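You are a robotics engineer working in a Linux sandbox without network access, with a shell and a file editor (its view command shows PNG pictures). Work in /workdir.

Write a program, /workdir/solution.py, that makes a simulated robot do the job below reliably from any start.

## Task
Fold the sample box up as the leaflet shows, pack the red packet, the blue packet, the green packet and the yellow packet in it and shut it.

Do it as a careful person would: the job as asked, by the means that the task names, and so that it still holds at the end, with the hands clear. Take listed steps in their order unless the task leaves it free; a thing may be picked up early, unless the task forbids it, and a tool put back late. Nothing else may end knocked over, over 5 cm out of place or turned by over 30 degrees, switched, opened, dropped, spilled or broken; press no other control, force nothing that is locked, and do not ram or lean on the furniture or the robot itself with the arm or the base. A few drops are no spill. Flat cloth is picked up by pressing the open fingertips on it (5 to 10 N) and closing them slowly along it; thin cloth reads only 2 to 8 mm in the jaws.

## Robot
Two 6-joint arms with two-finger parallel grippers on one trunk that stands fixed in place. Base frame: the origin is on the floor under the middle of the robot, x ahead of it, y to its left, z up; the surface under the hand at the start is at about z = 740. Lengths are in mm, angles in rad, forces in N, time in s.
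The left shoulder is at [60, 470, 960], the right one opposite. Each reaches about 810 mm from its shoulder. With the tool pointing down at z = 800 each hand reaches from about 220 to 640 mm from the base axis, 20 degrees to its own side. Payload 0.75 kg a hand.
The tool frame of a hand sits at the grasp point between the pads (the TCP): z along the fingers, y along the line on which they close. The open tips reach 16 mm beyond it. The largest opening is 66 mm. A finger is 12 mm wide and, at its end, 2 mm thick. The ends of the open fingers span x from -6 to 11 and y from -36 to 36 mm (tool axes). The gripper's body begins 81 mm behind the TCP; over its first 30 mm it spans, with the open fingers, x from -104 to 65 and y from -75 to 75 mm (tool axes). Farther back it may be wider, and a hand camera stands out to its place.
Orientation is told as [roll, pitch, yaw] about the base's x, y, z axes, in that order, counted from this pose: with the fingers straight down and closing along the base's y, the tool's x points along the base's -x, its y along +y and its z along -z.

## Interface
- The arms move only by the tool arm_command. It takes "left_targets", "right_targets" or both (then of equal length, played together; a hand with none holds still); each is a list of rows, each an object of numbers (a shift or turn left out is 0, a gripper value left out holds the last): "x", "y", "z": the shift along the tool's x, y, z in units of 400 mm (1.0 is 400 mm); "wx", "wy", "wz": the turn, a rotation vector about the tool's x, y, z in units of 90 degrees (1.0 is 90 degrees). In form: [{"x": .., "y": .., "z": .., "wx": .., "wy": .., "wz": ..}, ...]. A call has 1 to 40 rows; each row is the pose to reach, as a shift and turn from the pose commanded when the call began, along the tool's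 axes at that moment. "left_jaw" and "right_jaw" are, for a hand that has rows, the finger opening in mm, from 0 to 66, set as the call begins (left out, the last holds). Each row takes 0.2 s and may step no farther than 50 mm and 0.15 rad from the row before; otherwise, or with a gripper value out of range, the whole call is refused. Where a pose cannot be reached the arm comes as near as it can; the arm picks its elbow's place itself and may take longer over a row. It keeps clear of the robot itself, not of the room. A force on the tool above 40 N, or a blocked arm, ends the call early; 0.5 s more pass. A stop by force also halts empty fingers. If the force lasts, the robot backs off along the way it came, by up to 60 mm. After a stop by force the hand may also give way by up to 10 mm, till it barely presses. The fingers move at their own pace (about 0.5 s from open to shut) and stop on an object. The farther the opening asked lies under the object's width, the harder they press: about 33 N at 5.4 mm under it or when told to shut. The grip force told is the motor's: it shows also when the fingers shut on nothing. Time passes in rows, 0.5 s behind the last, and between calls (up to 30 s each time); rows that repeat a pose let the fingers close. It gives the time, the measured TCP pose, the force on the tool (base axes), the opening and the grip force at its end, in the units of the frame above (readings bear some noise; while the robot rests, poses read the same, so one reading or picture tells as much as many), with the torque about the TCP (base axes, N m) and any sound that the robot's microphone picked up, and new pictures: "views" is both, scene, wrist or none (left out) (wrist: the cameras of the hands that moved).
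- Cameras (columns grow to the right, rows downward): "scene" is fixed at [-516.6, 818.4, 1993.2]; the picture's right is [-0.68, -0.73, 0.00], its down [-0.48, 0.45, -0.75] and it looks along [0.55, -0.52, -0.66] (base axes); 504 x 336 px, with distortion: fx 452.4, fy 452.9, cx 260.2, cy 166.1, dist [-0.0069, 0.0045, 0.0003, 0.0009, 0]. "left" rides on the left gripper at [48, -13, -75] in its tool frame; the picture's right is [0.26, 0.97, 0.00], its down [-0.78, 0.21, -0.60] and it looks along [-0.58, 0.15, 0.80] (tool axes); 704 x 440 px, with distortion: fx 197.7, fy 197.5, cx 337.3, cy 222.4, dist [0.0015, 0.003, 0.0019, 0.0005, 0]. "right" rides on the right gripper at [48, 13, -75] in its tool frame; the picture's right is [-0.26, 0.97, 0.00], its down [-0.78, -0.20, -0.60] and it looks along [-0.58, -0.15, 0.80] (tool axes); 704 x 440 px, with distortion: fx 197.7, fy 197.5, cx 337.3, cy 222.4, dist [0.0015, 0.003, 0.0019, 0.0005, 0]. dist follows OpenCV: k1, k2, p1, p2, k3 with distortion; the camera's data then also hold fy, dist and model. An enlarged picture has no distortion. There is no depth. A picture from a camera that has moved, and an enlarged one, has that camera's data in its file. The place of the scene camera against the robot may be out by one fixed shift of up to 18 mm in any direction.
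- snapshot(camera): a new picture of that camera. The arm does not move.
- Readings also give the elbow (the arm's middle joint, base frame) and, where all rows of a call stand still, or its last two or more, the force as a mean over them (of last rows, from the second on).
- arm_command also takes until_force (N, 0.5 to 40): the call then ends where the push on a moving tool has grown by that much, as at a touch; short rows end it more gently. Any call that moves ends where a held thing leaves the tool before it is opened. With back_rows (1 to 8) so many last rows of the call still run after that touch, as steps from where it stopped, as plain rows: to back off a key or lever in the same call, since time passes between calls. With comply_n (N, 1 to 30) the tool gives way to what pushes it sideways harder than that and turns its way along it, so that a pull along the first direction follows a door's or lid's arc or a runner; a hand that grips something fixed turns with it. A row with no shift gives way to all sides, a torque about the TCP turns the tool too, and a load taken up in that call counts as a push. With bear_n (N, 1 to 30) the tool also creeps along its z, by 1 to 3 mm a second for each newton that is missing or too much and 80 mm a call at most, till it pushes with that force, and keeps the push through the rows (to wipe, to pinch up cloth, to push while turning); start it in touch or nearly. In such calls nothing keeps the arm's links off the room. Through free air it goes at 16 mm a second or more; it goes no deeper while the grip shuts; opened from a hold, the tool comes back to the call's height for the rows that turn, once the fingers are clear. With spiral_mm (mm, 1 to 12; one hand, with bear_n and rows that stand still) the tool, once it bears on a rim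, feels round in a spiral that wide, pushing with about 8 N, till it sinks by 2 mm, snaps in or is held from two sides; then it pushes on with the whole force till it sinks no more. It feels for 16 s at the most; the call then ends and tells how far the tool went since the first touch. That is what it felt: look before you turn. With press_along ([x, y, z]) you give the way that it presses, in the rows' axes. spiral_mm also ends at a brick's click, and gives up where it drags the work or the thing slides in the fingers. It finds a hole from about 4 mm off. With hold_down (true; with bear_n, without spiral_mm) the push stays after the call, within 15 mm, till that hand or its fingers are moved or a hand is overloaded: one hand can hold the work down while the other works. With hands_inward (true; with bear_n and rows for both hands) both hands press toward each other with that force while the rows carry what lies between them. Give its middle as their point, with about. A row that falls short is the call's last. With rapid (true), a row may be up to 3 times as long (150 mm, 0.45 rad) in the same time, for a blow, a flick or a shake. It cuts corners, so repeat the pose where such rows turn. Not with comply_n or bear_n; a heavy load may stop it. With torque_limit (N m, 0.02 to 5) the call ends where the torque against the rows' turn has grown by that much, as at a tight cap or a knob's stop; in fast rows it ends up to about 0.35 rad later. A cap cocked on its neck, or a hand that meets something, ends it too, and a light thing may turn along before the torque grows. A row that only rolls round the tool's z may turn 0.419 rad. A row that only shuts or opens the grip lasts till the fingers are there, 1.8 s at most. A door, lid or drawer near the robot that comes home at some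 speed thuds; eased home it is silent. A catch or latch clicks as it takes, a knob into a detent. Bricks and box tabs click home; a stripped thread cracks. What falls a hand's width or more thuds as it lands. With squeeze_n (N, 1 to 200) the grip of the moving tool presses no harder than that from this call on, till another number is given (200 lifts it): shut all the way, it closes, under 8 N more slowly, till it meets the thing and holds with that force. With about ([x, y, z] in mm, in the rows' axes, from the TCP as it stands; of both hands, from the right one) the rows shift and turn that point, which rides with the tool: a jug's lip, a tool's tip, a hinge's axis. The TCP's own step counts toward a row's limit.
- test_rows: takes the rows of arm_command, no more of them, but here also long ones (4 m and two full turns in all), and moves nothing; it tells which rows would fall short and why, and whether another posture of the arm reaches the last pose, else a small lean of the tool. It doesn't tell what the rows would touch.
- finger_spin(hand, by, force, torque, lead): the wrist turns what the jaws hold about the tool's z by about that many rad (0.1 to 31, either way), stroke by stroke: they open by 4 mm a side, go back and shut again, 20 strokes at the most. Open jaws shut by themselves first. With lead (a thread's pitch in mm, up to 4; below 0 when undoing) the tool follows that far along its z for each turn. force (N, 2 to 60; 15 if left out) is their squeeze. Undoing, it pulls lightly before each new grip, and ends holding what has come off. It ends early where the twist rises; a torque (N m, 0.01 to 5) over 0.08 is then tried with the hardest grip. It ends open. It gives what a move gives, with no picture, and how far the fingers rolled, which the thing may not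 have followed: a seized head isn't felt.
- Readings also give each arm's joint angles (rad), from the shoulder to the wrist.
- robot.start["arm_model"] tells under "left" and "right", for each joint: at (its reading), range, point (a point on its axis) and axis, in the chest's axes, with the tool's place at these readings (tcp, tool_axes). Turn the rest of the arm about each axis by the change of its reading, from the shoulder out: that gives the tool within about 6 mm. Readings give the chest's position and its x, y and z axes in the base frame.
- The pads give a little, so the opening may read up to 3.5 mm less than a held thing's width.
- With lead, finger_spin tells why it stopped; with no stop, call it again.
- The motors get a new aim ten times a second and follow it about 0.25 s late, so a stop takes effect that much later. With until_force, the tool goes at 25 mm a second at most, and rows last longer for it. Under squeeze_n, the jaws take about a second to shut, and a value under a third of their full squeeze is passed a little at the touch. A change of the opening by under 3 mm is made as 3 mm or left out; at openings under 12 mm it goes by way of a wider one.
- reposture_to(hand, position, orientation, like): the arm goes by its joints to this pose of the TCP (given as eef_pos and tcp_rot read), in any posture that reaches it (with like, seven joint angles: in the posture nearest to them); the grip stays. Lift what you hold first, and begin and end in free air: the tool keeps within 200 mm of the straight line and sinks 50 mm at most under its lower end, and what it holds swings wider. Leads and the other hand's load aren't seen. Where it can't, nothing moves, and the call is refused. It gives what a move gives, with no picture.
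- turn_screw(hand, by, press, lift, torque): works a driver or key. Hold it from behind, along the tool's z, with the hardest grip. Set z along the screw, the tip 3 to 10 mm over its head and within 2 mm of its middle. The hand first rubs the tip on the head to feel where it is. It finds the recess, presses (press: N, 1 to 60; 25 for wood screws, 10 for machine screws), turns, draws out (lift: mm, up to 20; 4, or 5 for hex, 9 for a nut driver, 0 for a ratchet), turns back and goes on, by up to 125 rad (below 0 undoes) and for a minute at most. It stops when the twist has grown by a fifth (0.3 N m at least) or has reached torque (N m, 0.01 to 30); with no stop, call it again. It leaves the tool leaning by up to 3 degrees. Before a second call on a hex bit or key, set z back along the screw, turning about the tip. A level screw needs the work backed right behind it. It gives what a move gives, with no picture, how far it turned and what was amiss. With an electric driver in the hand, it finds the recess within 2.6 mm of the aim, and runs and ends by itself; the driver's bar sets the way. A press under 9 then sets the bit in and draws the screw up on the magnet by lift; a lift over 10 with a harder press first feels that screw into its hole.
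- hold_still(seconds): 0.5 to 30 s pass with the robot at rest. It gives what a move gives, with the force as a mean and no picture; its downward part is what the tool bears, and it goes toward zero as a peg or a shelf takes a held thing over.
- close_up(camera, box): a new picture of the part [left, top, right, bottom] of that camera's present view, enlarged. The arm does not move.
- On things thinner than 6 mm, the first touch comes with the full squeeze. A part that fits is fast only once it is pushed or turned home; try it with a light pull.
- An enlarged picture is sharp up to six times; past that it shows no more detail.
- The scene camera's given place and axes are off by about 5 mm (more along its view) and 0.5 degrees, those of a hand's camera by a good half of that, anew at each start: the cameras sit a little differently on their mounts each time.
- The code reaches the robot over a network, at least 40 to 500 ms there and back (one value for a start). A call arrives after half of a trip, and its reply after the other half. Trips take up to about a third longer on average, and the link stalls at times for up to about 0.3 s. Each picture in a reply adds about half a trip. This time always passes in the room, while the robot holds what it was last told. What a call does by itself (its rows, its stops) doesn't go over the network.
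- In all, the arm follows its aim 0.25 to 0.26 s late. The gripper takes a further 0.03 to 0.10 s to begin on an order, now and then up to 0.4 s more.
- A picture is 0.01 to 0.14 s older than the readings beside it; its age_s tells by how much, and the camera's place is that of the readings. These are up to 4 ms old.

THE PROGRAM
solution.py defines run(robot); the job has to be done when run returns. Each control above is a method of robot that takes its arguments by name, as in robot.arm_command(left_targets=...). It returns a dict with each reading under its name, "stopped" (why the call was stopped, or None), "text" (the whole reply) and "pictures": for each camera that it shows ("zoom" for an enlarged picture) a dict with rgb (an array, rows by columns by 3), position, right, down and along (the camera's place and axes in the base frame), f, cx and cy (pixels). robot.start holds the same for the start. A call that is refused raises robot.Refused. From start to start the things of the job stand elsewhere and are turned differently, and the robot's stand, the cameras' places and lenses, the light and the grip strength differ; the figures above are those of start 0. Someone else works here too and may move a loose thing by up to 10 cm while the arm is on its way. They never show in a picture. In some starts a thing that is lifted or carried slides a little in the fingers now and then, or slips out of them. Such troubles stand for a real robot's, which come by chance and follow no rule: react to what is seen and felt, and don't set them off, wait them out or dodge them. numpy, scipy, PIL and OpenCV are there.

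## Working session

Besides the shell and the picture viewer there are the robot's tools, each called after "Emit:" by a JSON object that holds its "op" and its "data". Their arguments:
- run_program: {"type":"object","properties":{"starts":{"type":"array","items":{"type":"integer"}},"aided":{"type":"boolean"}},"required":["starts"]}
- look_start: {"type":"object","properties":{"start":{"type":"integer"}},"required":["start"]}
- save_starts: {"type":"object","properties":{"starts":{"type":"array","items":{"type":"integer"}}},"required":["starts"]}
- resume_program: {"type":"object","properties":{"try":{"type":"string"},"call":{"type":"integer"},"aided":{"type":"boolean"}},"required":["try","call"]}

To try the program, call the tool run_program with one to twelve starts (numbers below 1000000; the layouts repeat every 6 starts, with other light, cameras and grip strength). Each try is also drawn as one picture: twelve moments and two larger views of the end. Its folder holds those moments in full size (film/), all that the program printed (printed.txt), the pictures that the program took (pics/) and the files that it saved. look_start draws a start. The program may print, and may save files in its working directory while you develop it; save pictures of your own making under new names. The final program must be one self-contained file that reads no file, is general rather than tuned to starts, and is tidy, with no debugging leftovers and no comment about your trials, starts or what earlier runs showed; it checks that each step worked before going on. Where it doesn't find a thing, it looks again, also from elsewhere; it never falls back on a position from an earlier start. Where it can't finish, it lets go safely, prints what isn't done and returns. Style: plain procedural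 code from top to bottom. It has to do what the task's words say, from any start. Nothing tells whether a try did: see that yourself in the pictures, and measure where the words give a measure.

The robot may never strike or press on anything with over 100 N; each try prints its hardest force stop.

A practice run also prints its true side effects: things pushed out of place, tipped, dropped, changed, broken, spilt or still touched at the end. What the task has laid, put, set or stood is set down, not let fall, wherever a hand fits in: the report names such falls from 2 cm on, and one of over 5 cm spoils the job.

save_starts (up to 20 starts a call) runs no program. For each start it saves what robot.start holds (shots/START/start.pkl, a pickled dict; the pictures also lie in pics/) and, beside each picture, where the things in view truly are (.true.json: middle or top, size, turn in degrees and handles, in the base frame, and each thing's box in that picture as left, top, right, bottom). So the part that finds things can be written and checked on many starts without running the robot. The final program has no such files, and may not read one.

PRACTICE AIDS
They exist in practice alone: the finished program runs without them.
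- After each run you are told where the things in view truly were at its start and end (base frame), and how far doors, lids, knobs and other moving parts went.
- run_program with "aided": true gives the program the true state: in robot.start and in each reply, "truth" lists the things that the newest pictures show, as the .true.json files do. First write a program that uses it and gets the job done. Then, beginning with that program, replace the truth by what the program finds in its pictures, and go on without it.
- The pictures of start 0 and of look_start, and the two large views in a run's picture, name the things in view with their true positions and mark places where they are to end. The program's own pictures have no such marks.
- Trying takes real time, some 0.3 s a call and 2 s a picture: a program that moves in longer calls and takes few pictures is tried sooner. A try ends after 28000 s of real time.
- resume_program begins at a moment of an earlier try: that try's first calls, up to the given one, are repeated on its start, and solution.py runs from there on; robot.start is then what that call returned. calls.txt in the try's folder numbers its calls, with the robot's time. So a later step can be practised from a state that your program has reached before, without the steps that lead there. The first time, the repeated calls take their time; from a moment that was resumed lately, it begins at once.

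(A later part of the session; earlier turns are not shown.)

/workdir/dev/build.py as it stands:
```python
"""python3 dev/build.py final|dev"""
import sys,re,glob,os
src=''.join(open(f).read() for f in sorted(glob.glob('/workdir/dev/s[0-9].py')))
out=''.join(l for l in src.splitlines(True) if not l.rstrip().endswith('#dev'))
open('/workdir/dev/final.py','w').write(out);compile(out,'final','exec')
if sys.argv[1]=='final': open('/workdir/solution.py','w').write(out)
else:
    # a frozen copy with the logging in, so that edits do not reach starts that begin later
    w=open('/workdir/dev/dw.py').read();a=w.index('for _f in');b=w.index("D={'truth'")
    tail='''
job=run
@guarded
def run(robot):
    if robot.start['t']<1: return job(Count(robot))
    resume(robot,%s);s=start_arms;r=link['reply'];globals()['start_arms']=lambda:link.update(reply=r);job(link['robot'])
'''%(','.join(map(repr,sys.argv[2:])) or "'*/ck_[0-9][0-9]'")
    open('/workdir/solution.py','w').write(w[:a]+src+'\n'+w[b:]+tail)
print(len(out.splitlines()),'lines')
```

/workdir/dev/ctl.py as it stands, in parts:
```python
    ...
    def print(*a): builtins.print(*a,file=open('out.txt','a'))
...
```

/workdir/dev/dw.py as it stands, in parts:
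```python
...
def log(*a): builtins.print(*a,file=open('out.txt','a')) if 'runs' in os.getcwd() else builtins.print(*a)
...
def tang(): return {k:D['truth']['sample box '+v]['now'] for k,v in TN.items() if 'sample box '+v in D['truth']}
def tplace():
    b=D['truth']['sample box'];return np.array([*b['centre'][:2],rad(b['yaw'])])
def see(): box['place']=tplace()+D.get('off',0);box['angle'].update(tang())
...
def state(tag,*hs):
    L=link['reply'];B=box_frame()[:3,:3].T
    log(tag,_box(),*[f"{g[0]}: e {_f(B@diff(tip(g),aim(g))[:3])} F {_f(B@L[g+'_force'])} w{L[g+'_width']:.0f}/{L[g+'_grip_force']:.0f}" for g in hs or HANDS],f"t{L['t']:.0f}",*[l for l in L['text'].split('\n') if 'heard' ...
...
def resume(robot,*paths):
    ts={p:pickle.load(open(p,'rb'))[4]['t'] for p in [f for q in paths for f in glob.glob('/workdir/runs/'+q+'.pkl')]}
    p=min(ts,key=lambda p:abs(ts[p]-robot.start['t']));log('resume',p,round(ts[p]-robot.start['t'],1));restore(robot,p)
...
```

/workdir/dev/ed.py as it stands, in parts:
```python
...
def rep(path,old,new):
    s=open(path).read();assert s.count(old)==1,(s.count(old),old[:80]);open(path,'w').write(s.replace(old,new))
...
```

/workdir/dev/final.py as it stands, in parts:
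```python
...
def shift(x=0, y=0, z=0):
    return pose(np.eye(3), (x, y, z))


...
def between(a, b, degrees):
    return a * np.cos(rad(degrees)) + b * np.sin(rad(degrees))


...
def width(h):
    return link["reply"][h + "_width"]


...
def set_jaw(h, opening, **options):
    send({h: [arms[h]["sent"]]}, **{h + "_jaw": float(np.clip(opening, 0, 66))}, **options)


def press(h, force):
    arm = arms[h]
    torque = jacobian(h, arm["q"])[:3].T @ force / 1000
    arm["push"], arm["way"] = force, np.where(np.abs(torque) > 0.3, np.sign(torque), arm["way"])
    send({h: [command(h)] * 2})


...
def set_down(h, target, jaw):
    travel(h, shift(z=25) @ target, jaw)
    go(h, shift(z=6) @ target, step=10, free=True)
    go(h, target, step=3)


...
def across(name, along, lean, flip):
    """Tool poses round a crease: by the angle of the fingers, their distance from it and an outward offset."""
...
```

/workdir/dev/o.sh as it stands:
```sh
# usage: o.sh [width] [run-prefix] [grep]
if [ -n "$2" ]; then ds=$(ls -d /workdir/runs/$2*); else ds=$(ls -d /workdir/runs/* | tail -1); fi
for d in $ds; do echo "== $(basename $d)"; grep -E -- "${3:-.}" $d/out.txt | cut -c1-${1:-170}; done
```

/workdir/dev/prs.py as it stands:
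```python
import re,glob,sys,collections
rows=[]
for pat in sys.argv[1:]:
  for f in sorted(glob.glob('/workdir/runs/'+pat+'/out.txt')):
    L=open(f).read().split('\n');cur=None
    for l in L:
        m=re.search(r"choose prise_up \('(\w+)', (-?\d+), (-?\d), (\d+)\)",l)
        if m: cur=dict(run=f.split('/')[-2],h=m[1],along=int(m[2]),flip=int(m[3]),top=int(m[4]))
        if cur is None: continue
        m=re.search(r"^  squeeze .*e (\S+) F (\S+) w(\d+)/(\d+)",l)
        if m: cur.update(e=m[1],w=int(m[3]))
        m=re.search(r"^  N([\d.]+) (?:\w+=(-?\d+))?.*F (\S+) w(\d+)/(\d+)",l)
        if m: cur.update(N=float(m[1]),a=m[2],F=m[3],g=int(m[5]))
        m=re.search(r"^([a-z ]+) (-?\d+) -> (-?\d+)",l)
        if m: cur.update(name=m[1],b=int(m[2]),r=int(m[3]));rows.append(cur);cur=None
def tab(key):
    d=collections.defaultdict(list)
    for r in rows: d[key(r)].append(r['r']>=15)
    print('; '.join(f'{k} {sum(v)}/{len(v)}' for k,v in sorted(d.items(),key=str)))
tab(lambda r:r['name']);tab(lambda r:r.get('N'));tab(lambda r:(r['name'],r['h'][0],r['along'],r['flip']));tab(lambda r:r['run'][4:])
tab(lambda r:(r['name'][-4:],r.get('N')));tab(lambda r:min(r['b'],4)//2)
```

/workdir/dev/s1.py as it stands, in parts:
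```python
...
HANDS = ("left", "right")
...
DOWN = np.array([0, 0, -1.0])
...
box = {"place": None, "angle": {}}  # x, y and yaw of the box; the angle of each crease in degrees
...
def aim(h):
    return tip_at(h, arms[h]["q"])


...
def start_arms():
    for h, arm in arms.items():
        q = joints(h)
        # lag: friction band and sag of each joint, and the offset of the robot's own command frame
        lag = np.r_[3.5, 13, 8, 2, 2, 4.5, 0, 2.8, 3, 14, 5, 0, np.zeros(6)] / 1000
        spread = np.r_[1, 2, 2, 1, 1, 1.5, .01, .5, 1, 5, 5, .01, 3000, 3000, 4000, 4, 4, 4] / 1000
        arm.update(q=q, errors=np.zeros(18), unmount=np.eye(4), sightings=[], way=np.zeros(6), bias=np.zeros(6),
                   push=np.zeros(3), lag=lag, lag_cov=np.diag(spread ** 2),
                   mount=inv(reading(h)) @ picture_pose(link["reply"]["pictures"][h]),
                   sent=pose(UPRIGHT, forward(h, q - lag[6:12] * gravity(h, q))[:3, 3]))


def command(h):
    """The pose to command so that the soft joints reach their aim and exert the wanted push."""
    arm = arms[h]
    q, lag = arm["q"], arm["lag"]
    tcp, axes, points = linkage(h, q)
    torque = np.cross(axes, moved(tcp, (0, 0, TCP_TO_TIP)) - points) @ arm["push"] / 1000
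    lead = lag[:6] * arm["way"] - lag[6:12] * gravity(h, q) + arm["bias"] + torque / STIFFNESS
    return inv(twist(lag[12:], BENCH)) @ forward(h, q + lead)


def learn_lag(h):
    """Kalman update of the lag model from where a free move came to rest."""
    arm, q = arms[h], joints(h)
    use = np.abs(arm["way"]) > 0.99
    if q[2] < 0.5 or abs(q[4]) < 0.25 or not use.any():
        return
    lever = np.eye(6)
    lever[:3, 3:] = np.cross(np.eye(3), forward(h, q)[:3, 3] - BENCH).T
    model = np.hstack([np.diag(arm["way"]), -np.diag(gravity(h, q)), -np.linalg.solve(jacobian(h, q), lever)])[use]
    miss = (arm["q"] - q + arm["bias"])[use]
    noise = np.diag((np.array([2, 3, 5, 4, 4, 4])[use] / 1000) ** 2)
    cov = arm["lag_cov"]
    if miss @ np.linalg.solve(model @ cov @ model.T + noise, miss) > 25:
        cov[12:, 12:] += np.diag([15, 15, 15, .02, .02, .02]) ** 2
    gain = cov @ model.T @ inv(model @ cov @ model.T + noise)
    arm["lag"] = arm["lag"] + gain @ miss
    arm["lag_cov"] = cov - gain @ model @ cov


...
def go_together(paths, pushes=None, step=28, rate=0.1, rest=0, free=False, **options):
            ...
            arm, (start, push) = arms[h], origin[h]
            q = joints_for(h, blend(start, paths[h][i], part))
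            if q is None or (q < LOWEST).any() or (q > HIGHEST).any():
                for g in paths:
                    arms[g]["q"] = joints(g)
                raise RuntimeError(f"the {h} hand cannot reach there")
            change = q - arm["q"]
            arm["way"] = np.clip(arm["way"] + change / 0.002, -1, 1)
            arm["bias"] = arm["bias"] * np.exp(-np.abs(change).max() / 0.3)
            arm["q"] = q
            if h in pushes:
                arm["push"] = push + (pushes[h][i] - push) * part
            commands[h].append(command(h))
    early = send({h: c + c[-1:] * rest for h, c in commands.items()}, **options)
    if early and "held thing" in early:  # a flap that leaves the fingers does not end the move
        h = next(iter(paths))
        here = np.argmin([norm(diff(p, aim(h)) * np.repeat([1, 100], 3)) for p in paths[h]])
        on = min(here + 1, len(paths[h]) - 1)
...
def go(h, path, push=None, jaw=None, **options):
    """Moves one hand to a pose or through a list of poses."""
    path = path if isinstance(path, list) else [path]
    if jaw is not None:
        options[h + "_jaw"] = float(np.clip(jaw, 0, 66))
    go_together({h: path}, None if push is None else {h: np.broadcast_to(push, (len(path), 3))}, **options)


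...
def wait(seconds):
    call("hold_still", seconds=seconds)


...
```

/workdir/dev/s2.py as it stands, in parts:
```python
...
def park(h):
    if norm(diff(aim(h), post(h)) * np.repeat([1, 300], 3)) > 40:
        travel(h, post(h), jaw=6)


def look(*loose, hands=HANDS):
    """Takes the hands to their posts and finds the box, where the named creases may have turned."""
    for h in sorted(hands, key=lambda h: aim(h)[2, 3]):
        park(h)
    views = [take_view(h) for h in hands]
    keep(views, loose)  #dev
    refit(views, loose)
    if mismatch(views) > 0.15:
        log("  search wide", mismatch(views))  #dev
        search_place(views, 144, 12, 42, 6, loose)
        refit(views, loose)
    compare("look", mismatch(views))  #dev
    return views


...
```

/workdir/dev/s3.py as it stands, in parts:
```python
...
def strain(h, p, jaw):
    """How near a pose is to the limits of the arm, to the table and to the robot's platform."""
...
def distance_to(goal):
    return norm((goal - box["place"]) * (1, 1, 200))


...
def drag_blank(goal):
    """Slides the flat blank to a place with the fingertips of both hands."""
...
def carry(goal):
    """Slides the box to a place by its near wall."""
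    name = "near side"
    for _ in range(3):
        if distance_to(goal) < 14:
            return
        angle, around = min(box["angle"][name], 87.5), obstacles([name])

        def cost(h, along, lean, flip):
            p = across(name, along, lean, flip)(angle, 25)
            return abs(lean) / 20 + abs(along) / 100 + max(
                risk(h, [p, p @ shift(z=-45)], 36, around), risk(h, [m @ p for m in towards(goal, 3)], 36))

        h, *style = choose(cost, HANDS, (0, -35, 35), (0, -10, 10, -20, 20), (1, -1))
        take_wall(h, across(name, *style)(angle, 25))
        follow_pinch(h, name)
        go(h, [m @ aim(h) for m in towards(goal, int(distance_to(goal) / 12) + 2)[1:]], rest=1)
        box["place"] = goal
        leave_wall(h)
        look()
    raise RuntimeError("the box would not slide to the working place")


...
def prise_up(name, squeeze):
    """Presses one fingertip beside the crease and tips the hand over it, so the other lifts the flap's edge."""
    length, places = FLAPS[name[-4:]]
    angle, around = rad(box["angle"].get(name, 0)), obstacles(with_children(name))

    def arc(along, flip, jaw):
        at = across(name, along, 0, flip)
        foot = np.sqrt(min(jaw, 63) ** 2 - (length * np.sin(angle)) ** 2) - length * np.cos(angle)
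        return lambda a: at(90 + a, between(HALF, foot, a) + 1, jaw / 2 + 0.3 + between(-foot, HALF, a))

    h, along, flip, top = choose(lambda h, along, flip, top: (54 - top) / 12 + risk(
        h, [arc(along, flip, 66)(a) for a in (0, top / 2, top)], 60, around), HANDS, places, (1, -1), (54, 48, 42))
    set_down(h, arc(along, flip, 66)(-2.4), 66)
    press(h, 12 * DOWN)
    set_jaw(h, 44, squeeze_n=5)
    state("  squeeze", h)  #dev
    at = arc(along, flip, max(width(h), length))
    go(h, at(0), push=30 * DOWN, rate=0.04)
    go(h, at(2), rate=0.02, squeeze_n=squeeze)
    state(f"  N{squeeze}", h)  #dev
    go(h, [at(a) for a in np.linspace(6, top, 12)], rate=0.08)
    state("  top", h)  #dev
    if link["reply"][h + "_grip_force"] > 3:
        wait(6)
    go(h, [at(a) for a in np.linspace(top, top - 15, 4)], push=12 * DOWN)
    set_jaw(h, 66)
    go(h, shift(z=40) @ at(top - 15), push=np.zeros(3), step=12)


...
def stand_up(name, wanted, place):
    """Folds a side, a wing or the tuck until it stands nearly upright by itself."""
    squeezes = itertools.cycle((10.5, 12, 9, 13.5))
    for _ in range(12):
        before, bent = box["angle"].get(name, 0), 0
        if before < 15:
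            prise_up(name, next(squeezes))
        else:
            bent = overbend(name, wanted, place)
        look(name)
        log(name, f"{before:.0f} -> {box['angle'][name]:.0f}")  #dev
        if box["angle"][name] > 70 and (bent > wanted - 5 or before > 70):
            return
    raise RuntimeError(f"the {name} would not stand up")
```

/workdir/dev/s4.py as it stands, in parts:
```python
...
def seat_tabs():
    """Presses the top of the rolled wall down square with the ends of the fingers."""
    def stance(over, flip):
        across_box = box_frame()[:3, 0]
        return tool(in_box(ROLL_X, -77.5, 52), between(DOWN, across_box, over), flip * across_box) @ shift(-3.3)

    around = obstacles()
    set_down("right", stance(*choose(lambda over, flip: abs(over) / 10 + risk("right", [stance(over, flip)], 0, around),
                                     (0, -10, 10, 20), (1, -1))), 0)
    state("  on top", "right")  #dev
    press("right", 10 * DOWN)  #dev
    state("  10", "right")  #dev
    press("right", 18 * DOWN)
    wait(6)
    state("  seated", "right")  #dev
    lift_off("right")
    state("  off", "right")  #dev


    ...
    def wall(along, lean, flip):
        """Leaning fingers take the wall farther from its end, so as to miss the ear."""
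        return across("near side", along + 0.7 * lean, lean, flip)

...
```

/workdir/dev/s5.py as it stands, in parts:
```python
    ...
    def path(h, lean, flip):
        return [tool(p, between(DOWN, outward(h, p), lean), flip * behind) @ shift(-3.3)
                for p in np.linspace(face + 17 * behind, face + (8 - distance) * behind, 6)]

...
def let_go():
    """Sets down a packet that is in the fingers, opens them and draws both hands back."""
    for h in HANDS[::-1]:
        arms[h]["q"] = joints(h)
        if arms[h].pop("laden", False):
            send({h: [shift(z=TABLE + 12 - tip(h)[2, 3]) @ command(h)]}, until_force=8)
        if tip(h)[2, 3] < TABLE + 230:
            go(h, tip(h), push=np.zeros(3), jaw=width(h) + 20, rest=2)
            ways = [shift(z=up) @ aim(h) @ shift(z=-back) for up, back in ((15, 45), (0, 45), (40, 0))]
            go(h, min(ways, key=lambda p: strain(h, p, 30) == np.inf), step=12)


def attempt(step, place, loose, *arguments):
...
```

```bash
cd /workdir && sh dev/o.sh 170
```

```text
== 083_start45
resume /workdir/runs/082_start45/ck_03.pkl -0.5
far side -2.4 10.5 12 w 65 64 64 [-0.   2.9  4.9  7.8 10.1 12.9 15.4] rest 2.0 [404. 119.]
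far side -3.4 10.5 12 w 52 52 52 [ 1.9  3.7  5.7  8.9 11.3 13.3] rest 1.9 [403. 118.]
far side -4.4 10.5 12 w 44 44 43 [ 0.9  0.9 -0.  -0. ] rest -0.0 [403. 118.]
far side -1.4 10.5 12 w 60 60 60 [-0.   3.2  5.5  6.4  9.2 11.3 13.9] rest 1.2 [399. 116.]
far side -5.4 10.5 12 w 45 44 43 [ 1.2  0.   0.  -0. ] rest 0.0 [399. 116.]
far side -2.4 10.5 20 w 65 61 44 [ 0.   1.1  3.4  6.   8.7 11.3  0.5] rest -0.0 [403. 116.]
far side -3.4 10.5 20 w 58 57 56 [ 0.   1.9  4.   7.5  9.6 11.7 14.5] rest 1.9 [400. 116.]
far side -4.4 10.5 20 w 48 46 46 [ 1.5  0.8  2.7  6.6  8.5 10.5 12.3] rest 1.1 [391. 115.]
far side -2.4 10.5 6 w 61 61 60 [ 1.1  3.8  6.2  8.5 10.9 13.4] rest 2.0 [386. 112.]
far side -3.4 10.5 6 w 49 49 49 [ 1.9  3.8  5.9  8.6 10.7 13.  14.9] rest 2.5 [386. 112.]
far side -2.4 10.5 12 w 62 62 62 [ 2.4  5.4  7.7 10.1 12.6 15.4] rest 3.1 [381. 110.]
```

```bash
cd /workdir && cat > solution.py <<'E'
import sys;sys.path.insert(0,'/workdir/dev')
from dw import *
def trial(name,angles,squeeze=10.5,tilt=-2.4,pr=12,h='left',along=25,flip=1):
    see();length=FLAPS[name[-4:]][0]
    def arc(jaw):
        at=across(name,along,0,flip);foot=min(jaw,63)-length
        return lambda a: at(90+a,between(HALF,foot,a)+1,jaw/2+0.3+between(-foot,HALF,a))
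    set_down(h,arc(66)(tilt),66);press(h,pr*DOWN);set_jaw(h,44,squeeze_n=5)
    w0=width(h);at=arc(max(width(h),length));out=[tang()[name]]
    go(h,at(0),push=30*DOWN,rate=0.04);out.append(tang()[name])
    go(h,at(2),rate=0.02,squeeze_n=squeeze);out.append(tang()[name]);w1=width(h)
    go(h,[at(a) for a in angles],rate=0.08);out.append(tang()[name])
    w2=width(h)
    go(h,[at(a) for a in np.linspace(angles[-1],0,4)],push=12*DOWN);set_jaw(h,66);go(h,shift(z=40)@at(0),push=np.zeros(3),step=12)
    log(name,angles,squeeze,f'w {w0:.0f} {w1:.0f} {w2:.0f}',np.array(out),'rest',tang()[name],tplace()[:2])
    return tang()[name]>1.5
@guarded
def run(robot):
    resume(robot,'082_start45/ck_03')
    for angles in [[6,10.4,14.8]]*3+[[4,6,8,10,12,14.8]]*3+[list(range(3,16))]*3:
        if trial('far side',angles): break
    log('near')
    for angles in [[6,10.4,14.8]]*2+[[4,6,8,10,12,14.8]]*2+[list(range(3,16))]*2:
        if trial('near side',angles,along=0,flip=-1): break
E
```

```text
(no output)
```

Emit:
{"op": "resume_program", "data": {"try": "082_start45", "call": 112, "aided": true}}

```text
start 45: the program ran to its end; ended at 359 s after 55 calls; force stops 0; side effects: none; picture: runs/084_start45/film.png
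truly, at the start (base frame, mm): sample box middle [424.0, -20.0, 741.0], turned -6.0 degrees; red packet middle [396.0, -264.0, 753.0], turned -5.0 degrees; sample box inside top [424.0, -19.0, 743.0], turned -6.0 degrees; blue packet middle [323.0, -343.0, 753.0], turned 10.0 degrees; green packet middle [527.0, -253.0, 753.0], turned 28.0 degrees; yellow packet middle [515.0, -344.0, 753.0], turned 9.0 degrees; sample box left side middle [298.0, -8.0, 741.0], turned to 0.0 degrees (shut 90.0, open 0.0); sample box left back ear middle [309.0, 98.0, 741.0], turned to 0.0 degrees (shut 90.0, open 0.0); sample box back wall middle [435.0, 86.0, 741.0], turned to -0.0 degrees (shut 90.0, open 0.0); sample box inner wall middle [408.0, -182.0, 741.0], turned to -0.0 degrees (shut 90.0, open 0.0); sample box left front ear middle [288.0, -115.0, 741.0], turned to -0.0 degrees (shut 90.0, open 0.0); sample box front wall middle [414.0, -126.0, 741.0], turned to -0.0 degrees (shut 90.0, open 0.0); sample box wall top middle [411.0, -155.0, 741.0], turned to -0.0 degrees (shut 90.0, open 0.0); sample box left lid wing middle [329.0, 202.0, 741.0], turned to 0.0 degrees (shut 90.0, open 0.0); sample box lid middle [445.0, 187.0, 741.0], turned to 0.0 degrees (shut 90.0, open 0.0); sample box right side middle [550.0, -33.0, 741.0], turned to 0.0 degrees (shut 90.0, open 0.0)
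truly, at the end (base frame, mm): sample box middle [417.0, 123.0, 742.0], turned 20.0 degrees; red packet middle [396.0, -264.0, 753.0], turned -5.0 degrees; sample box inside top [416.0, 124.0, 743.0], turned 20.0 degrees; blue packet middle [323.0, -343.0, 753.0], turned 10.0 degrees; green packet middle [527.0, -253.0, 753.0], turned 28.0 degrees; yellow packet middle [515.0, -344.0, 753.0], turned 9.0 degrees; sample box left side middle [297.0, 80.0, 743.0], turned to 4.1 degrees (shut 90.0, open 0.0); sample box left front ear middle [334.0, -21.0, 743.0], turned to -0.0 degrees (shut 90.0, open 0.0); sample box left back ear middle [262.0, 180.0, 743.0], turned to 0.0 degrees (shut 90.0, open 0.0); sample box front wall middle [453.0, 22.0, 742.0], turned to 0.0 degrees (shut 90.0, open 0.0); sample box back wall middle [381.0, 223.0, 742.0], turned to -0.0 degrees (shut 90.0, open 0.0); sample box wall top middle [462.0, -5.0, 742.0], turned to -0.1 degrees (shut 90.0, open 0.0); sample box inner wall middle [471.0, -31.0, 742.0], turned to 0.1 degrees (shut 90.0, open 0.0); sample box left lid wing middle [236.0, 283.0, 742.0], turned to 0.1 degrees (shut 90.0, open 0.0); sample box lid middle [347.0, 319.0, 741.0], turned to -0.0 degrees (shut 90.0, open 0.0); sample box right side middle [536.0, 165.0, 743.0], turned to 3.6 degrees (shut 90.0, open 0.0)
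truly, parts that move: sample box left side turns from 90 (shut) to 0 (open) degrees: 0 at the start, 0 to 21.8 on the way, 4.1 at the end; sample box left back ear turns from 90 (shut) to 0 (open) degrees: 0 at the start, 0 to 0 on the way, 0 at the end; sample box back wall turns from 90 (shut) to 0 (open) degrees: -0 at the start, -0 to -0 on the way, -0 at the end; sample box inner wall turns from 90 (shut) to 0 (open) degrees: -0 at the start, -0 to 0.1 on the way, 0.1 at the end; sample box left front ear turns from 90 (shut) to 0 (open) degrees: -0 at the start, -0 to -0 on the way, -0 at the end; sample box front wall turns from 90 (shut) to 0 (open) degrees: -0 at the start, -0 to 0.1 on the way, 0 at the end; sample box wall top turns from 90 (shut) to 0 (open) degrees: -0 at the start, -0.1 to -0 on the way, -0.1 at the end; sample box left lid wing turns from 90 (shut) to 0 (open) degrees: 0 at the start, 0 to 0.1 on the way, 0.1 at the end
```

```bash
cd /workdir && sh dev/o.sh 170
```

```text
== 084_start45
resume /workdir/runs/082_start45/ck_03.pkl -0.5
far side [6, 10.4, 14.8] 10.5 w 63 63 43 [0.  2.8 5.  0.2] rest -0.0 [414. 120.]
far side [6, 10.4, 14.8] 10.5 w 63 63 43 [-0.   2.6  5.4  0.1] rest -0.0 [419. 122.]
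far side [6, 10.4, 14.8] 10.5 w 61 60 59 [ 0.   2.9  4.9 20.3] rest 3.6 [422. 125.]
near
near side [6, 10.4, 14.8] 10.5 w 61 60 44 [0.  2.6 4.8 1.2] rest 1.0 [414. 122.]
near side [6, 10.4, 14.8] 10.5 w 61 60 60 [ 1.   3.7  6.4 21.8] rest 4.1 [417. 123.]
```

```bash
cd /workdir && python3 - <<'E'
import sys;sys.path.insert(0,'/workdir/dev')
from ed import *
rep('/workdir/dev/s3.py','''    go(h, [at(a) for a in np.linspace(6, top, 12)], rate=0.08)
''','''    # Only friction holds the edge until the flap is well up, so the hand turns slowly at first.
    go(h, [at(a) for a in (*range(3, 18), *np.linspace(19, top, 12))])
''')
rep('/workdir/dev/s3.py','''    name = "near side"
    for _ in range(3):
''','''    name = "near side"
    if box["angle"].get(name, 0) < 60:
        return drag_blank(goal)
    for _ in range(3):
''')
rep('/workdir/dev/s3.py','"""Slides the box to a place by its near wall."""','"""Slides the box to a place, by its near wall once that stands."""')
rep('/workdir/dev/s3.py','''        if before < 15:
            prise_up''','''        if before < 15:
            if distance_to(place) > 25:
                carry(place)
            prise_up''')
rep('/workdir/dev/s5.py','''            go(h, min(ways, key=lambda p: strain(h, p, 30) == np.inf), step=12)
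''','''            go(h, min(ways, key=lambda p: strain(h, p, 30) == np.inf), step=12)
    park_both()
''')
rep('/workdir/dev/s2.py','''def look(*loose, hands=HANDS):
    """Takes the hands to their posts and finds the box, where the named creases may have turned."""
    for h in sorted(hands, key=lambda h: aim(h)[2, 3]):
        park(h)
''','''def park_all(hands=HANDS):
    for h in sorted(hands, key=lambda h: aim(h)[2, 3]):
        park(h)


def look(*loose, hands=HANDS):
    """Takes the hands to their posts and finds the box, where the named creases may have turned."""
    park_all(hands)
''')
rep('/workdir/dev/s5.py','park_both()','park_all()')
rep('/workdir/dev/s4.py','''    press("right", 10 * DOWN)  #dev
    state("  10", "right")  #dev
''','')
rep('/workdir/dev/s4.py','''    press("right", 18 * DOWN)
    wait(6)''','''    press("right", 10 * DOWN)
    press("right", 18 * DOWN)
    wait(6)''')
# the unused bias term
rep('/workdir/dev/s1.py',' way=np.zeros(6), bias=np.zeros(6),\n                   push=np.zeros(3), lag=lag,',' way=np.zeros(6),\n                   push=np.zeros(3), lag=lag,')
rep('/workdir/dev/s1.py',' + arm["bias"] + torque',' + torque')
rep('/workdir/dev/s1.py','(arm["q"] - q + arm["bias"])[use]','(arm["q"] - q)[use]')
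rep('/workdir/dev/s1.py','''            arm["bias"] = arm["bias"] * np.exp(-np.abs(change).max() / 0.3)
''','')
E
grep -c bias dev/s?.py; python3 dev/build.py dev
```

```text
dev/s1.py:0
dev/s2.py:0
dev/s3.py:0
dev/s4.py:0
dev/s5.py:0
1719 lines
```

Emit:
{"op": "run_program", "data": {"starts": [42,45,46], "aided": true}}

```text
start 42: the program ran to its end; ended at 1654 s after 662 calls; force stops 0; side effects: none; picture: runs/085_start42/film.png
truly, at the start (base frame, mm): sample box middle [478.0, 32.0, 741.0], turned -2.0 degrees; red packet middle [391.0, -224.0, 753.0], turned 9.0 degrees; sample box inside top [478.0, 34.0, 743.0], turned -2.0 degrees; blue packet middle [383.0, -301.0, 753.0], turned -2.0 degrees; green packet middle [496.0, -220.0, 753.0], turned 4.0 degrees; yellow packet middle [574.0, -291.0, 753.0], turned -6.0 degrees; sample box left side middle [351.0, 37.0, 741.0], turned to 0.0 degrees (shut 90.0, open 0.0); sample box left back ear middle [356.0, 144.0, 741.0], turned to 0.0 degrees (shut 90.0, open 0.0); sample box left front ear middle [347.0, -70.0, 741.0], turned to -0.0 degrees (shut 90.0, open 0.0); sample box inner wall middle [471.0, -131.0, 741.0], turned to -0.0 degrees (shut 90.0, open 0.0); sample box wall top middle [472.0, -103.0, 741.0], turned to -0.0 degrees (shut 90.0, open 0.0); sample box back wall middle [482.0, 139.0, 741.0], turned to -0.0 degrees (shut 90.0, open 0.0); sample box front wall middle [474.0, -74.0, 741.0], turned to -0.0 degrees (shut 90.0, open 0.0); sample box left lid wing middle [370.0, 248.0, 741.0], turned to 0.0 degrees (shut 90.0, open 0.0); sample box lid middle [486.0, 240.0, 741.0], turned to 0.0 degrees (shut 90.0, open 0.0); sample box right front ear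 middle [600.0, -80.0, 741.0], turned to -0.0 degrees (shut 90.0, open 0.0)
truly, at the end (base frame, mm): sample box middle [434.0, -26.0, 741.0], turned 13.0 degrees; red packet middle [475.0, 29.0, 766.0], turned -23.0 degrees; sample box inside top [434.0, -24.0, 743.0], turned 13.0 degrees; blue packet middle [378.0, -17.0, 756.0], turned 12.0 degrees; green packet middle [465.0, -30.0, 756.0], turned -10.0 degrees; yellow packet middle [386.0, -76.0, 756.0], turned 23.0 degrees; sample box lid flap middle [423.0, 22.0, 923.0], turned to 84.9 degrees (shut 90.0, open 0.0); sample box wall top middle [453.0, -102.0, 792.0], turned to 89.0 degrees (shut 90.0, open 0.0); sample box front wall middle [453.0, -105.0, 767.0], turned to 89.4 degrees (shut 90.0, open 0.0); sample box lid middle [413.0, 63.0, 854.0], turned to 55.4 degrees (shut 90.0, open 0.0); sample box left lid wing middle [322.0, 21.0, 852.0], turned to 86.4 degrees (shut 90.0, open 0.0); sample box right lid wing middle [513.0, 67.0, 852.0], turned to 86.4 degrees (shut 90.0, open 0.0); sample box left side middle [335.0, -49.0, 767.0], turned to 89.1 degrees (shut 90.0, open 0.0); sample box right side middle [533.0, -2.0, 767.0], turned to 89.1 degrees (shut 90.0, open 0.0); sample box back wall middle [412.0, 69.0, 761.0], turned to 51.1 degrees (shut 90.0, open 0.0); sample box left back ear middle [344.0, 35.0, 767.0], turned to 86.5 degrees (shut 90.0, open 0.0)
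truly, parts that move: sample box left side turns from 90 (shut) to 0 (open) degrees: 0 at the start, 0 to 136.9 on the way, 89.1 at the end; sample box left back ear turns from 90 (shut) to 0 (open) degrees: 0 at the start, -3.5 to 141.8 on the way, 86.5 at the end; sample box left front ear turns from 90 (shut) to 0 (open) degrees: -0 at the start, -3.4 to 145.2 on the way, 89.6 at the end; sample box inner wall turns from 90 (shut) to 0 (open) degrees: -0 at the start, -0.3 to 106.9 on the way, 90.2 at the end; sample box wall top turns from 90 (shut) to 0 (open) degrees: -0 at the start, -0.9 to 98.3 on the way, 89 at the end; sample box back wall turns from 90 (shut) to 0 (open) degrees: -0 at the start, -1.8 to 90.5 on the way, 51.1 at the end; sample box front wall turns from 90 (shut) to 0 (open) degrees: -0 at the start, -5.1 to 90.5 on the way, 89.4 at the end; sample box left lid wing turns from 90 (shut) to 0 (open) degrees: 0 at the start, 0 to 145.7 on the way, 86.4 at the end
shut: stopped in row 19 (right hand): the arm was blocked; the commanded pose is now the measured one
shut: the lid met an obstacle
shut: the lid did not stay shut
shut: the lid did not stay shut
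Not done: shut the box

start 45: the program ran to its end; ended at 472 s after 206 calls; force stops 0; side effects: none; picture: runs/085_start45/film.png
truly, at the start (base frame, mm): sample box middle [424.0, -20.0, 741.0], turned -6.0 degrees; red packet middle [396.0, -264.0, 753.0], turned -5.0 degrees; sample box inside top [424.0, -19.0, 743.0], turned -6.0 degrees; blue packet middle [323.0, -343.0, 753.0], turned 10.0 degrees; green packet middle [527.0, -253.0, 753.0], turned 28.0 degrees; yellow packet middle [515.0, -344.0, 753.0], turned 9.0 degrees; sample box left side middle [298.0, -8.0, 741.0], turned to 0.0 degrees (shut 90.0, open 0.0); sample box left back ear middle [309.0, 98.0, 741.0], turned to 0.0 degrees (shut 90.0, open 0.0); sample box back wall middle [435.0, 86.0, 741.0], turned to -0.0 degrees (shut 90.0, open 0.0); sample box inner wall middle [408.0, -182.0, 741.0], turned to -0.0 degrees (shut 90.0, open 0.0); sample box left front ear middle [288.0, -115.0, 741.0], turned to -0.0 degrees (shut 90.0, open 0.0); sample box front wall middle [414.0, -126.0, 741.0], turned to -0.0 degrees (shut 90.0, open 0.0); sample box wall top middle [411.0, -155.0, 741.0], turned to -0.0 degrees (shut 90.0, open 0.0); sample box left lid wing middle [329.0, 202.0, 741.0], turned to 0.0 degrees (shut 90.0, open 0.0); sample box lid middle [445.0, 187.0, 741.0], turned to 0.0 degrees (shut 90.0, open 0.0); sample box right side middle [550.0, -33.0, 741.0], turned to 0.0 degrees (shut 90.0, open 0.0)
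truly, at the end (base frame, mm): sample box middle [409.0, 123.0, 742.0], turned 21.0 degrees; red packet middle [396.0, -264.0, 753.0], turned -5.0 degrees; sample box inside top [408.0, 125.0, 743.0], turned 21.0 degrees; blue packet middle [323.0, -343.0, 753.0], turned 10.0 degrees; green packet middle [527.0, -253.0, 753.0], turned 28.0 degrees; yellow packet middle [515.0, -344.0, 753.0], turned 9.0 degrees; sample box lid flap middle [299.0, 408.0, 742.0], turned to 0.0 degrees (shut 90.0, open 0.0); sample box lid middle [334.0, 318.0, 742.0], turned to -0.0 degrees (shut 90.0, open 0.0); sample box right lid wing middle [441.0, 363.0, 742.0], turned to 0.1 degrees (shut 90.0, open 0.0); sample box inner wall middle [468.0, -29.0, 742.0], turned to 0.0 degrees (shut 90.0, open 0.0); sample box wall top middle [458.0, -3.0, 742.0], turned to -0.0 degrees (shut 90.0, open 0.0); sample box left lid wing middle [224.0, 279.0, 742.0], turned to 0.1 degrees (shut 90.0, open 0.0); sample box left front ear middle [331.0, -22.0, 749.0], turned to 0.1 degrees (shut 90.0, open 0.0); sample box front wall middle [448.0, 24.0, 742.0], turned to 0.0 degrees (shut 90.0, open 0.0); sample box right front ear middle [547.0, 61.0, 766.0], turned to -1.1 degrees (shut 90.0, open 0.0); sample box right back ear middle [470.0, 261.0, 766.0], turned to -1.1 degrees (shut 90.0, open 0.0)
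truly, parts that move: sample box left side turns from 90 (shut) to 0 (open) degrees: 0 at the start, 0 to 16.6 on the way, 16.6 at the end; sample box left back ear turns from 90 (shut) to 0 (open) degrees: 0 at the start, 0 to 0.5 on the way, 0.5 at the end; sample box back wall turns from 90 (shut) to 0 (open) degrees: -0 at the start, -0 to 0.5 on the way, 0 at the end; sample box inner wall turns from 90 (shut) to 0 (open) degrees: -0 at the start, -0 to 0.1 on the way, 0 at the end; sample box left front ear turns from 90 (shut) to 0 (open) degrees: -0 at the start, -0 to 0.1 on the way, 0.1 at the end; sample box front wall turns from 90 (shut) to 0 (open) degrees: -0 at the start, -0 to 0.2 on the way, 0 at the end; sample box wall top turns from 90 (shut) to 0 (open) degrees: -0 at the start, -0.1 to -0 on the way, -0 at the end; sample box left lid wing turns from 90 (shut) to 0 (open) degrees: 0 at the start, 0 to 0.1 on the way, 0.1 at the end
stand_up: there is no room for the hand
stand_up: there is no room for the hand
stand_up: there is no room for the hand
stand_up: there is no room for the hand
Not done: fold up the near side; fold in the front ears; fold in the back ears; roll the front wall; crease the far wing; crease the near wing; crease the tuck; raise the lid; pack the packets; shut the box

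start 46: the program ran to its end; ended at 2035 s after 773 calls; force stops 1, the hardest at 40 N; side effects: none; picture: runs/085_start46/film.png
truly, at the start (base frame, mm): sample box middle [369.0, 242.0, 741.0], turned 43.0 degrees; red packet middle [400.0, -16.0, 753.0], turned 22.0 degrees; sample box inside top [368.0, 243.0, 743.0], turned 43.0 degrees; blue packet middle [493.0, -61.0, 753.0], turned 70.0 degrees; green packet middle [516.0, 71.0, 753.0], turned 43.0 degrees; yellow packet middle [564.0, 16.0, 753.0], turned 44.0 degrees; sample box right side middle [462.0, 328.0, 741.0], turned to 0.0 degrees (shut 90.0, open 0.0); sample box right front ear middle [535.0, 250.0, 741.0], turned to -0.0 degrees (shut 90.0, open 0.0); sample box front wall middle [442.0, 164.0, 741.0], turned to -0.0 degrees (shut 90.0, open 0.0); sample box wall top middle [461.0, 143.0, 741.0], turned to -0.0 degrees (shut 90.0, open 0.0); leaflet middle [546.0, 482.0, 873.0], turned -43.0 degrees; sample box right back ear middle [390.0, 406.0, 741.0], turned to 0.0 degrees (shut 90.0, open 0.0); sample box inner wall middle [480.0, 123.0, 741.0], turned to -0.0 degrees (shut 90.0, open 0.0); sample box back wall middle [297.0, 320.0, 741.0], turned to -0.0 degrees (shut 90.0, open 0.0); sample box left side middle [276.0, 156.0, 741.0], turned to 0.0 degrees (shut 90.0, open 0.0); sample box left front ear middle [350.0, 77.0, 741.0], turned to -0.0 degrees (shut 90.0, open 0.0)
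truly, at the end (base frame, mm): sample box middle [417.0, -53.0, 741.0], turned 17.0 degrees; red packet middle [449.0, 1.0, 756.0], turned 15.0 degrees; sample box inside top [417.0, -51.0, 743.0], turned 17.0 degrees; blue packet middle [361.0, -20.0, 756.0], turned 16.0 degrees; green packet middle [467.0, -58.0, 756.0], turned 16.0 degrees; yellow packet middle [383.0, -85.0, 756.0], turned 13.0 degrees; sample box lid flap middle [367.0, 115.0, 921.0], turned to 84.8 degrees (shut 90.0, open 0.0); sample box wall top middle [440.0, -128.0, 791.0], turned to 92.2 degrees (shut 90.0, open 0.0); sample box lid middle [372.0, 96.0, 842.0], turned to 18.8 degrees (shut 90.0, open 0.0); sample box front wall middle [441.0, -131.0, 767.0], turned to 89.4 degrees (shut 90.0, open 0.0); sample box inner wall middle [439.0, -124.0, 767.0], turned to 86.9 degrees (shut 90.0, open 0.0); sample box right lid wing middle [471.0, 110.0, 854.0], turned to 85.7 degrees (shut 90.0, open 0.0); sample box left lid wing middle [282.0, 53.0, 854.0], turned to 85.3 degrees (shut 90.0, open 0.0); sample box left side middle [320.0, -82.0, 767.0], turned to 89.4 degrees (shut 90.0, open 0.0); sample box right side middle [515.0, -23.0, 767.0], turned to 89.5 degrees (shut 90.0, open 0.0); leaflet middle [546.0, 482.0, 873.0], turned -43.0 degrees
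truly, parts that move: sample box right side turns from 90 (shut) to 0 (open) degrees: 0 at the start, 0 to 137.3 on the way, 89.5 at the end; sample box right front ear turns from 90 (shut) to 0 (open) degrees: -0 at the start, -4 to 138.9 on the way, 89.6 at the end; sample box front wall turns from 90 (shut) to 0 (open) degrees: -0 at the start, -4.8 to 90.8 on the way, 89.4 at the end; sample box wall top turns from 90 (shut) to 0 (open) degrees: -0 at the start, -0.8 to 98.2 on the way, 92.2 at the end; sample box right back ear turns from 90 (shut) to 0 (open) degrees: 0 at the start, -4.2 to 137.7 on the way, 88.7 at the end; sample box inner wall turns from 90 (shut) to 0 (open) degrees: -0 at the start, -0.2 to 108.9 on the way, 86.9 at the end; sample box back wall turns from 90 (shut) to 0 (open) degrees: -0 at the start, -2 to 90.5 on the way, 77.3 at the end; sample box left side turns from 90 (shut) to 0 (open) degrees: 0 at the start, 0 to 136.9 on the way, 89.4 at the end
shut: the lid met an obstacle
shut: stopped in row 3 (left hand): the force on the tool passed its limit at 40 N (the readings are from after the stop); the commanded pose is now the measured one
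shut: the lid met an obstacle
shut: the lid met an obstacle
Not done: shut the box
```

```bash
cd /workdir; python3 dev/prs.py '085*' | sed -n '1,2p;4p'; for d in runs/085*; do echo "$(basename $d)"; grep -E '^ (horn|164 )|MISHAP|DONE' $d/out.txt | sed -E 's/box [0-9,-]+ //; s/ l: e .* r: e/ r:/; s/ t[0-9]+$//; s/F [-0-9,]+ //; s/(nw|fw|ffe|front|nbe|fbe)=[0-9]+ //g' | head -9 | tr '\n' '|' | cut -c1-420; echo; done
```

```text
far side 3/4; far wing 3/4; near side 3/5; near wing 2/2; tuck 2/3
10.5 7/12; 12.0 5/5; 9.0 1/1
start42 5/7; start45 2/4; start46 6/7
085_start42
 horn  r: e -5,1,-8 w17/4| 164 lid=72 tuck=105 r: -4,-8,-12 w18/6| horn out back=87 lid=90 tuck=108 z761 tilt8 r: -8,1,-15 w20/20|MISHAP shut stopped in row 19 (right hand): the arm was blocked; the commanded pose is now the measured one c536| horn back=50 r: e -5,2,-8 w17/4|MISHAP shut the lid met an obstacle c570| horn back=51 r: e -7,3,-9 w17/6| 164 lid=70 tuck=105 z743 tilt1 r: -7,1,-10 w17/5| 164 lid=76 tuck=98 

085_start45
MISHAP stand_up there is no room for the hand c200|MISHAP stand_up there is no room for the hand c202|MISHAP stand_up there is no room for the hand c204|MISHAP stand_up there is no room for the hand c206|NOT DONE fold up the near side|

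085_start46
 horn  r: e -5,0,-9 w17/4|MISHAP shut the lid met an obstacle c676| horn top=90 back=42 z746 tilt3 r: e -3,-2,-6 w14/33|MISHAP shut stopped in row 3 (left hand): the force on the tool passed its limit at 40 N (the readings are from after the stop); the commanded pose is now the measured one c705| horn  r: e -6,0,-9 w17/4|MISHAP shut the lid met an obstacle c736| horn  r: e -6,2,-10 w17/6|MISHAP shut the lid met an ob
```

```bash
cd /workdir; f() { sed -E 's/ t[0-9]+$//; s/box ([0-9]+,-?[0-9]+),[0-9]+/\1/; s/(ffe|front|nbe|fbe)=[0-9]+ //g; s/ w0\/[0-9]+//'; }; sh dev/o.sh 175 085_start42 '' | sed -n '/^ astride/,/MISHAP/p' | f | head -19; sh dev/o.sh 175 085_start46 '' | sed -n '/^ astride/,$p' | f | head -27; sh dev/o.sh 150 085_start45 '' | sed -n '/STEP 4/,$p' | grep -E 'top|->|choose' | f | head -7
```

```text
 astride back=30 416,-19 r: e -2,-0,-1 F -2,-0,2 w16/0
 horn  416,-21 r: e -5,1,-8 F 3,-1,7 w17/4
  choose shut (-35, 0, 1) 1.1
 143 lid=52 416,-22 l: e -3,-2,-1 F -2,6,1 r: e -6,1,-10 F 3,-2,8 w17/5
 149 lid=57 416,-22 l: e -3,-1,0 F -2,10,4 r: e -6,1,-10 F 3,-2,9 w17/5
 155  419,-25 l: e -1,-0,10 F -6,18,15 r: e -5,-4,-11 F 0,-5,10 w17/4
 160 top=89 inner=90 tuck=86 422,-29 l: e 1,-1,19 F -6,22,21 r: e -3,-8,-11 F 2,-6,10 w17/4
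 145 lid=53 tuck=85 422,-29 l: e -3,-1,-3 F 3,-6,-2 r: e -3,-7,-11 F 1,-4,10 w17/6
 149 lid=55 422,-29 l: e -2,-0,-0 F -2,6,2 r: e -3,-7,-11 F 1,-6,10 w17/6
 155 lid=57 tuck=88 422,-29 z743 tilt1 l: e -2,0,7 F -5,17,12 r: e -3,-9,-11 F 1,-7,10 w17/4
 160 back=90 lid=67 tuck=102 nw=87 422,-30 l: e -2,-1,-0 F -2,5,4 r: e -4,-8,-12 F 2,-5,8 w18/6
 164 lid=72 tuck=105 422,-30 l: e -2,-0,-3 F -2,6,4 r: e -4,-8,-12 F 1,-6,10 w18/6
 166 lid=75 422,-30 l: e -2,0,-4 F -2,5,4 r: e -4,-8,-12 F 1,-5,9 w18/6
 168 lid=77 tuck=106 422,-29 l: e -2,1,-4 F -2,5,4 r: e -4,-8,-12 F 2,-5,9 w18/6
 horn out back=87 lid=90 tuck=108 421,-47 z761 tilt8 l: e -8,-5,-0 F -1,-1,7 r: e -8,1,-15 F 8,3,-12 w20/20
 home 4 tuck=110 427,-56 z757 tilt11 l: e -5,-10,17 F -2,4,14
 home 8  427,-57 z756 tilt10 l: e -5,-11,17 F -3,4,16
 home 11  427,-58 z756 tilt10 l: e -5,-11,17 F -2,2,18
 home 14  427,-58 z756 tilt10 l: e -5,-11,17 F 0,-2,19
 astride back=30 407,-22 r: e -1,1,-1 F 1,0,2 w16/0
 horn  407,-25 r: e -5,0,-9 F 3,-3,8 w17/4
  choose shut (-35, 0, 1) 0.9
 143 lid=40 tuck=83 417,-38 l: e 5,2,14 F -6,24,16 r: e 1,-15,-13 F 1,-11,8 w18/10
 149 tuck=84 422,-44 l: e 8,1,24 F -6,29,24 r: e 4,-22,-13 F 1,-13,7 w18/10
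 132  410,-31 l: e -1,-1,-3 F 2,-6,-1 r: e -5,-5,-13 F 2,-4,8 w18/10
 149  424,-45 l: e 9,2,22 F -7,30,21 r: e 4,-24,-14 F 2,-13,7 w18/11
 133 tuck=85 412,-33 l: e -1,-0,-3 F 2,-6,-1 r: e -4,-7,-14 F 1,-4,8 w18/11
MISHAP shut the lid met an obstacle c676
  mishap  412,-33 l: e -1,-0,-3 F 2,-6,-1 r: e -4,-7,-14 F 1,-4,8 w18/11
look err 1.6,-0.5,0.2 nbe-8 fbe-7 top-7 inner+7 back-32 | 0.01 | back=76 lid=19 419,-58 c684 t1762 r1307 cpu27
  choose carry ('right', 0, 0, -1) 0.0
  wall back=45 418,-58 r: e 0,-1,0 F 1,0,7 w2/21
look err 1.9,-1.0,0.4 nbe-5 fbe-4 top-7 inner+7 | 0.01 |  411,-29 c695 t1799 r1330 cpu27
  choose brace_front (0, 1) 0.0
 nudged  411,-27 r: e 1,-1,-1 F -4,-3,1 w24/0
 astride back=44 410,-23 r: e -1,1,-1 F 1,1,2 w16/0
 horn top=90 back=42 410,-26 z746 tilt3 r: e -3,-2,-6 F -1,-5,16 w14/33
  choose shut (-35, 0, 1) 0.5
 143 top=93 inner=87 lid=39 tuck=76 427,-42 z742 tilt1 l: e 10,6,9 F -5,28,15 r: e 6,-20,-7 F 2,-11,14 w15/33
STOP stopped in row 3 (left hand): the force on the tool passed its limit at 40 N (the readings are from after the stop); the commanded pose is now the measured one []
MISHAP shut stopped in row 3 (left hand): the force on the tool passed its limit at 40 N (the readings are from after the stop); the commanded pose is now the measured one c70
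  mishap tuck=75 432,-47 l: e -0,1,-0 F -1,3,3 r: e 9,-26,-8 F 4,-11,8 w15/33
look err 1.3,2.5,-0.0 nbe-8 fbe-7 top-10 inner+11 back-29 lid-3 tuck+14 | 0.01 | top=92 back=75 lid=18 tuck=72 439,-75 c713 t1850 r1387 cpu28
  choose carry ('right', 0, 0, -1) 0.0
  wall back=43 439,-76 r: e 0,-1,-0 F -4,-2,3 w2/19
look err 1.6,-1.0,-0.3 nbe-5 fbe-4 top-10 inner+11 back+2 lid-3 tuck+14 | 0.03 |  410,-30 c724 t1887 r1408 cpu28
  choose prise_up ('left', 0, -1, 54) 0.0
  top ns=0 408,120 l: e 4,1,-9 F 1,-2,21 w41/0
near side -0 -> -1
  choose prise_up ('left', 0, -1, 54) 0.0
  top ns=17 407,122 l: e -3,2,-9 F 0,0,22 w41/0
near side -1 -> 16
  choose overbend ('left', -55, 0, 1, 0) inf
```

```bash
cd /workdir && ls runs/085_start46/film runs/085_start42/film | tr '\n' ' '; grep -E 'choose brace|checkpoint 13' runs/085_start4[26]/out.txt runs/082_start42/out.txt runs/081_start3[48]/out.txt| cut -c1-90 | awk -F: '!s[$1 substr($2,1,8)]++'; for d in runs/085_start4[26] runs/082_start42 runs/081_start40; do sed -n '1,/ horn /p' $d/out.txt | grep -oE '(nw|fw|tuck|ns|fs)=[0-9]+' | awk -F= '{a[$1]=$2} END{for(k in a) printf "%s=%s ",k,a[k]; print ""}'; done; grep -E '^ (143|horn) ' runs/085_start46/out.txt | grep -oE 't[0-9]+$' | tr '\n' ' '
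```

```text
runs/085_start42/film: 00_0s.png 01_45s.png 02_108s.png 03_161s.png 04_259s.png 05_364s.png 06_575s.png 07_794s.png 08_988s.png 09_1166s.png 10_1437s.png 11_1654s.png  runs/085_start46/film: 00_0s.png 01_61s.png 02_110s.png 03_188s.png 04_307s.png 05_482s.png 06_670s.png 07_960s.png 08_1194s.png 09_1483s.png 10_1736s.png 11_2035s.png runs/085_start42/out.txt:checkpoint 13 call 502 t1284
runs/085_start42/out.txt:  choose brace_front (0, 1) 0.0
runs/085_start46/out.txt:checkpoint 13 call 664 t1707
runs/085_start46/out.txt:  choose brace_front (0, 1) 0.0
runs/082_start42/out.txt:checkpoint 13 call 469 t1187
runs/082_start42/out.txt:  choose brace_front (0, 1) 0.0
runs/081_start34/out.txt:checkpoint 13 call 638 t1508
runs/081_start34/out.txt:  choose brace_front (0, 1) 0.0
runs/081_start38/out.txt:checkpoint 13 call 488 t1267
runs/081_start38/out.txt:  choose brace_front (0, 1) 0.0
fw=86 tuck=84 ns=89 nw=86 fs=89 
fw=86 tuck=84 ns=90 nw=86 fs=89 
fw=87 tuck=85 ns=90 nw=87 fs=89 
fw=86 tuck=84 ns=89 nw=85 fs=89 
t1720 t1736 t1813 t1827 t1900 t1915 t1994 t2008 
```

```bash
cd /workdir && python3 -c "
from PIL import Image
im=Image.open('runs/085_start46/film/10_1736s.png');print(im.size);im.save('dev/m.png')"
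```

```text
(640, 400)
```

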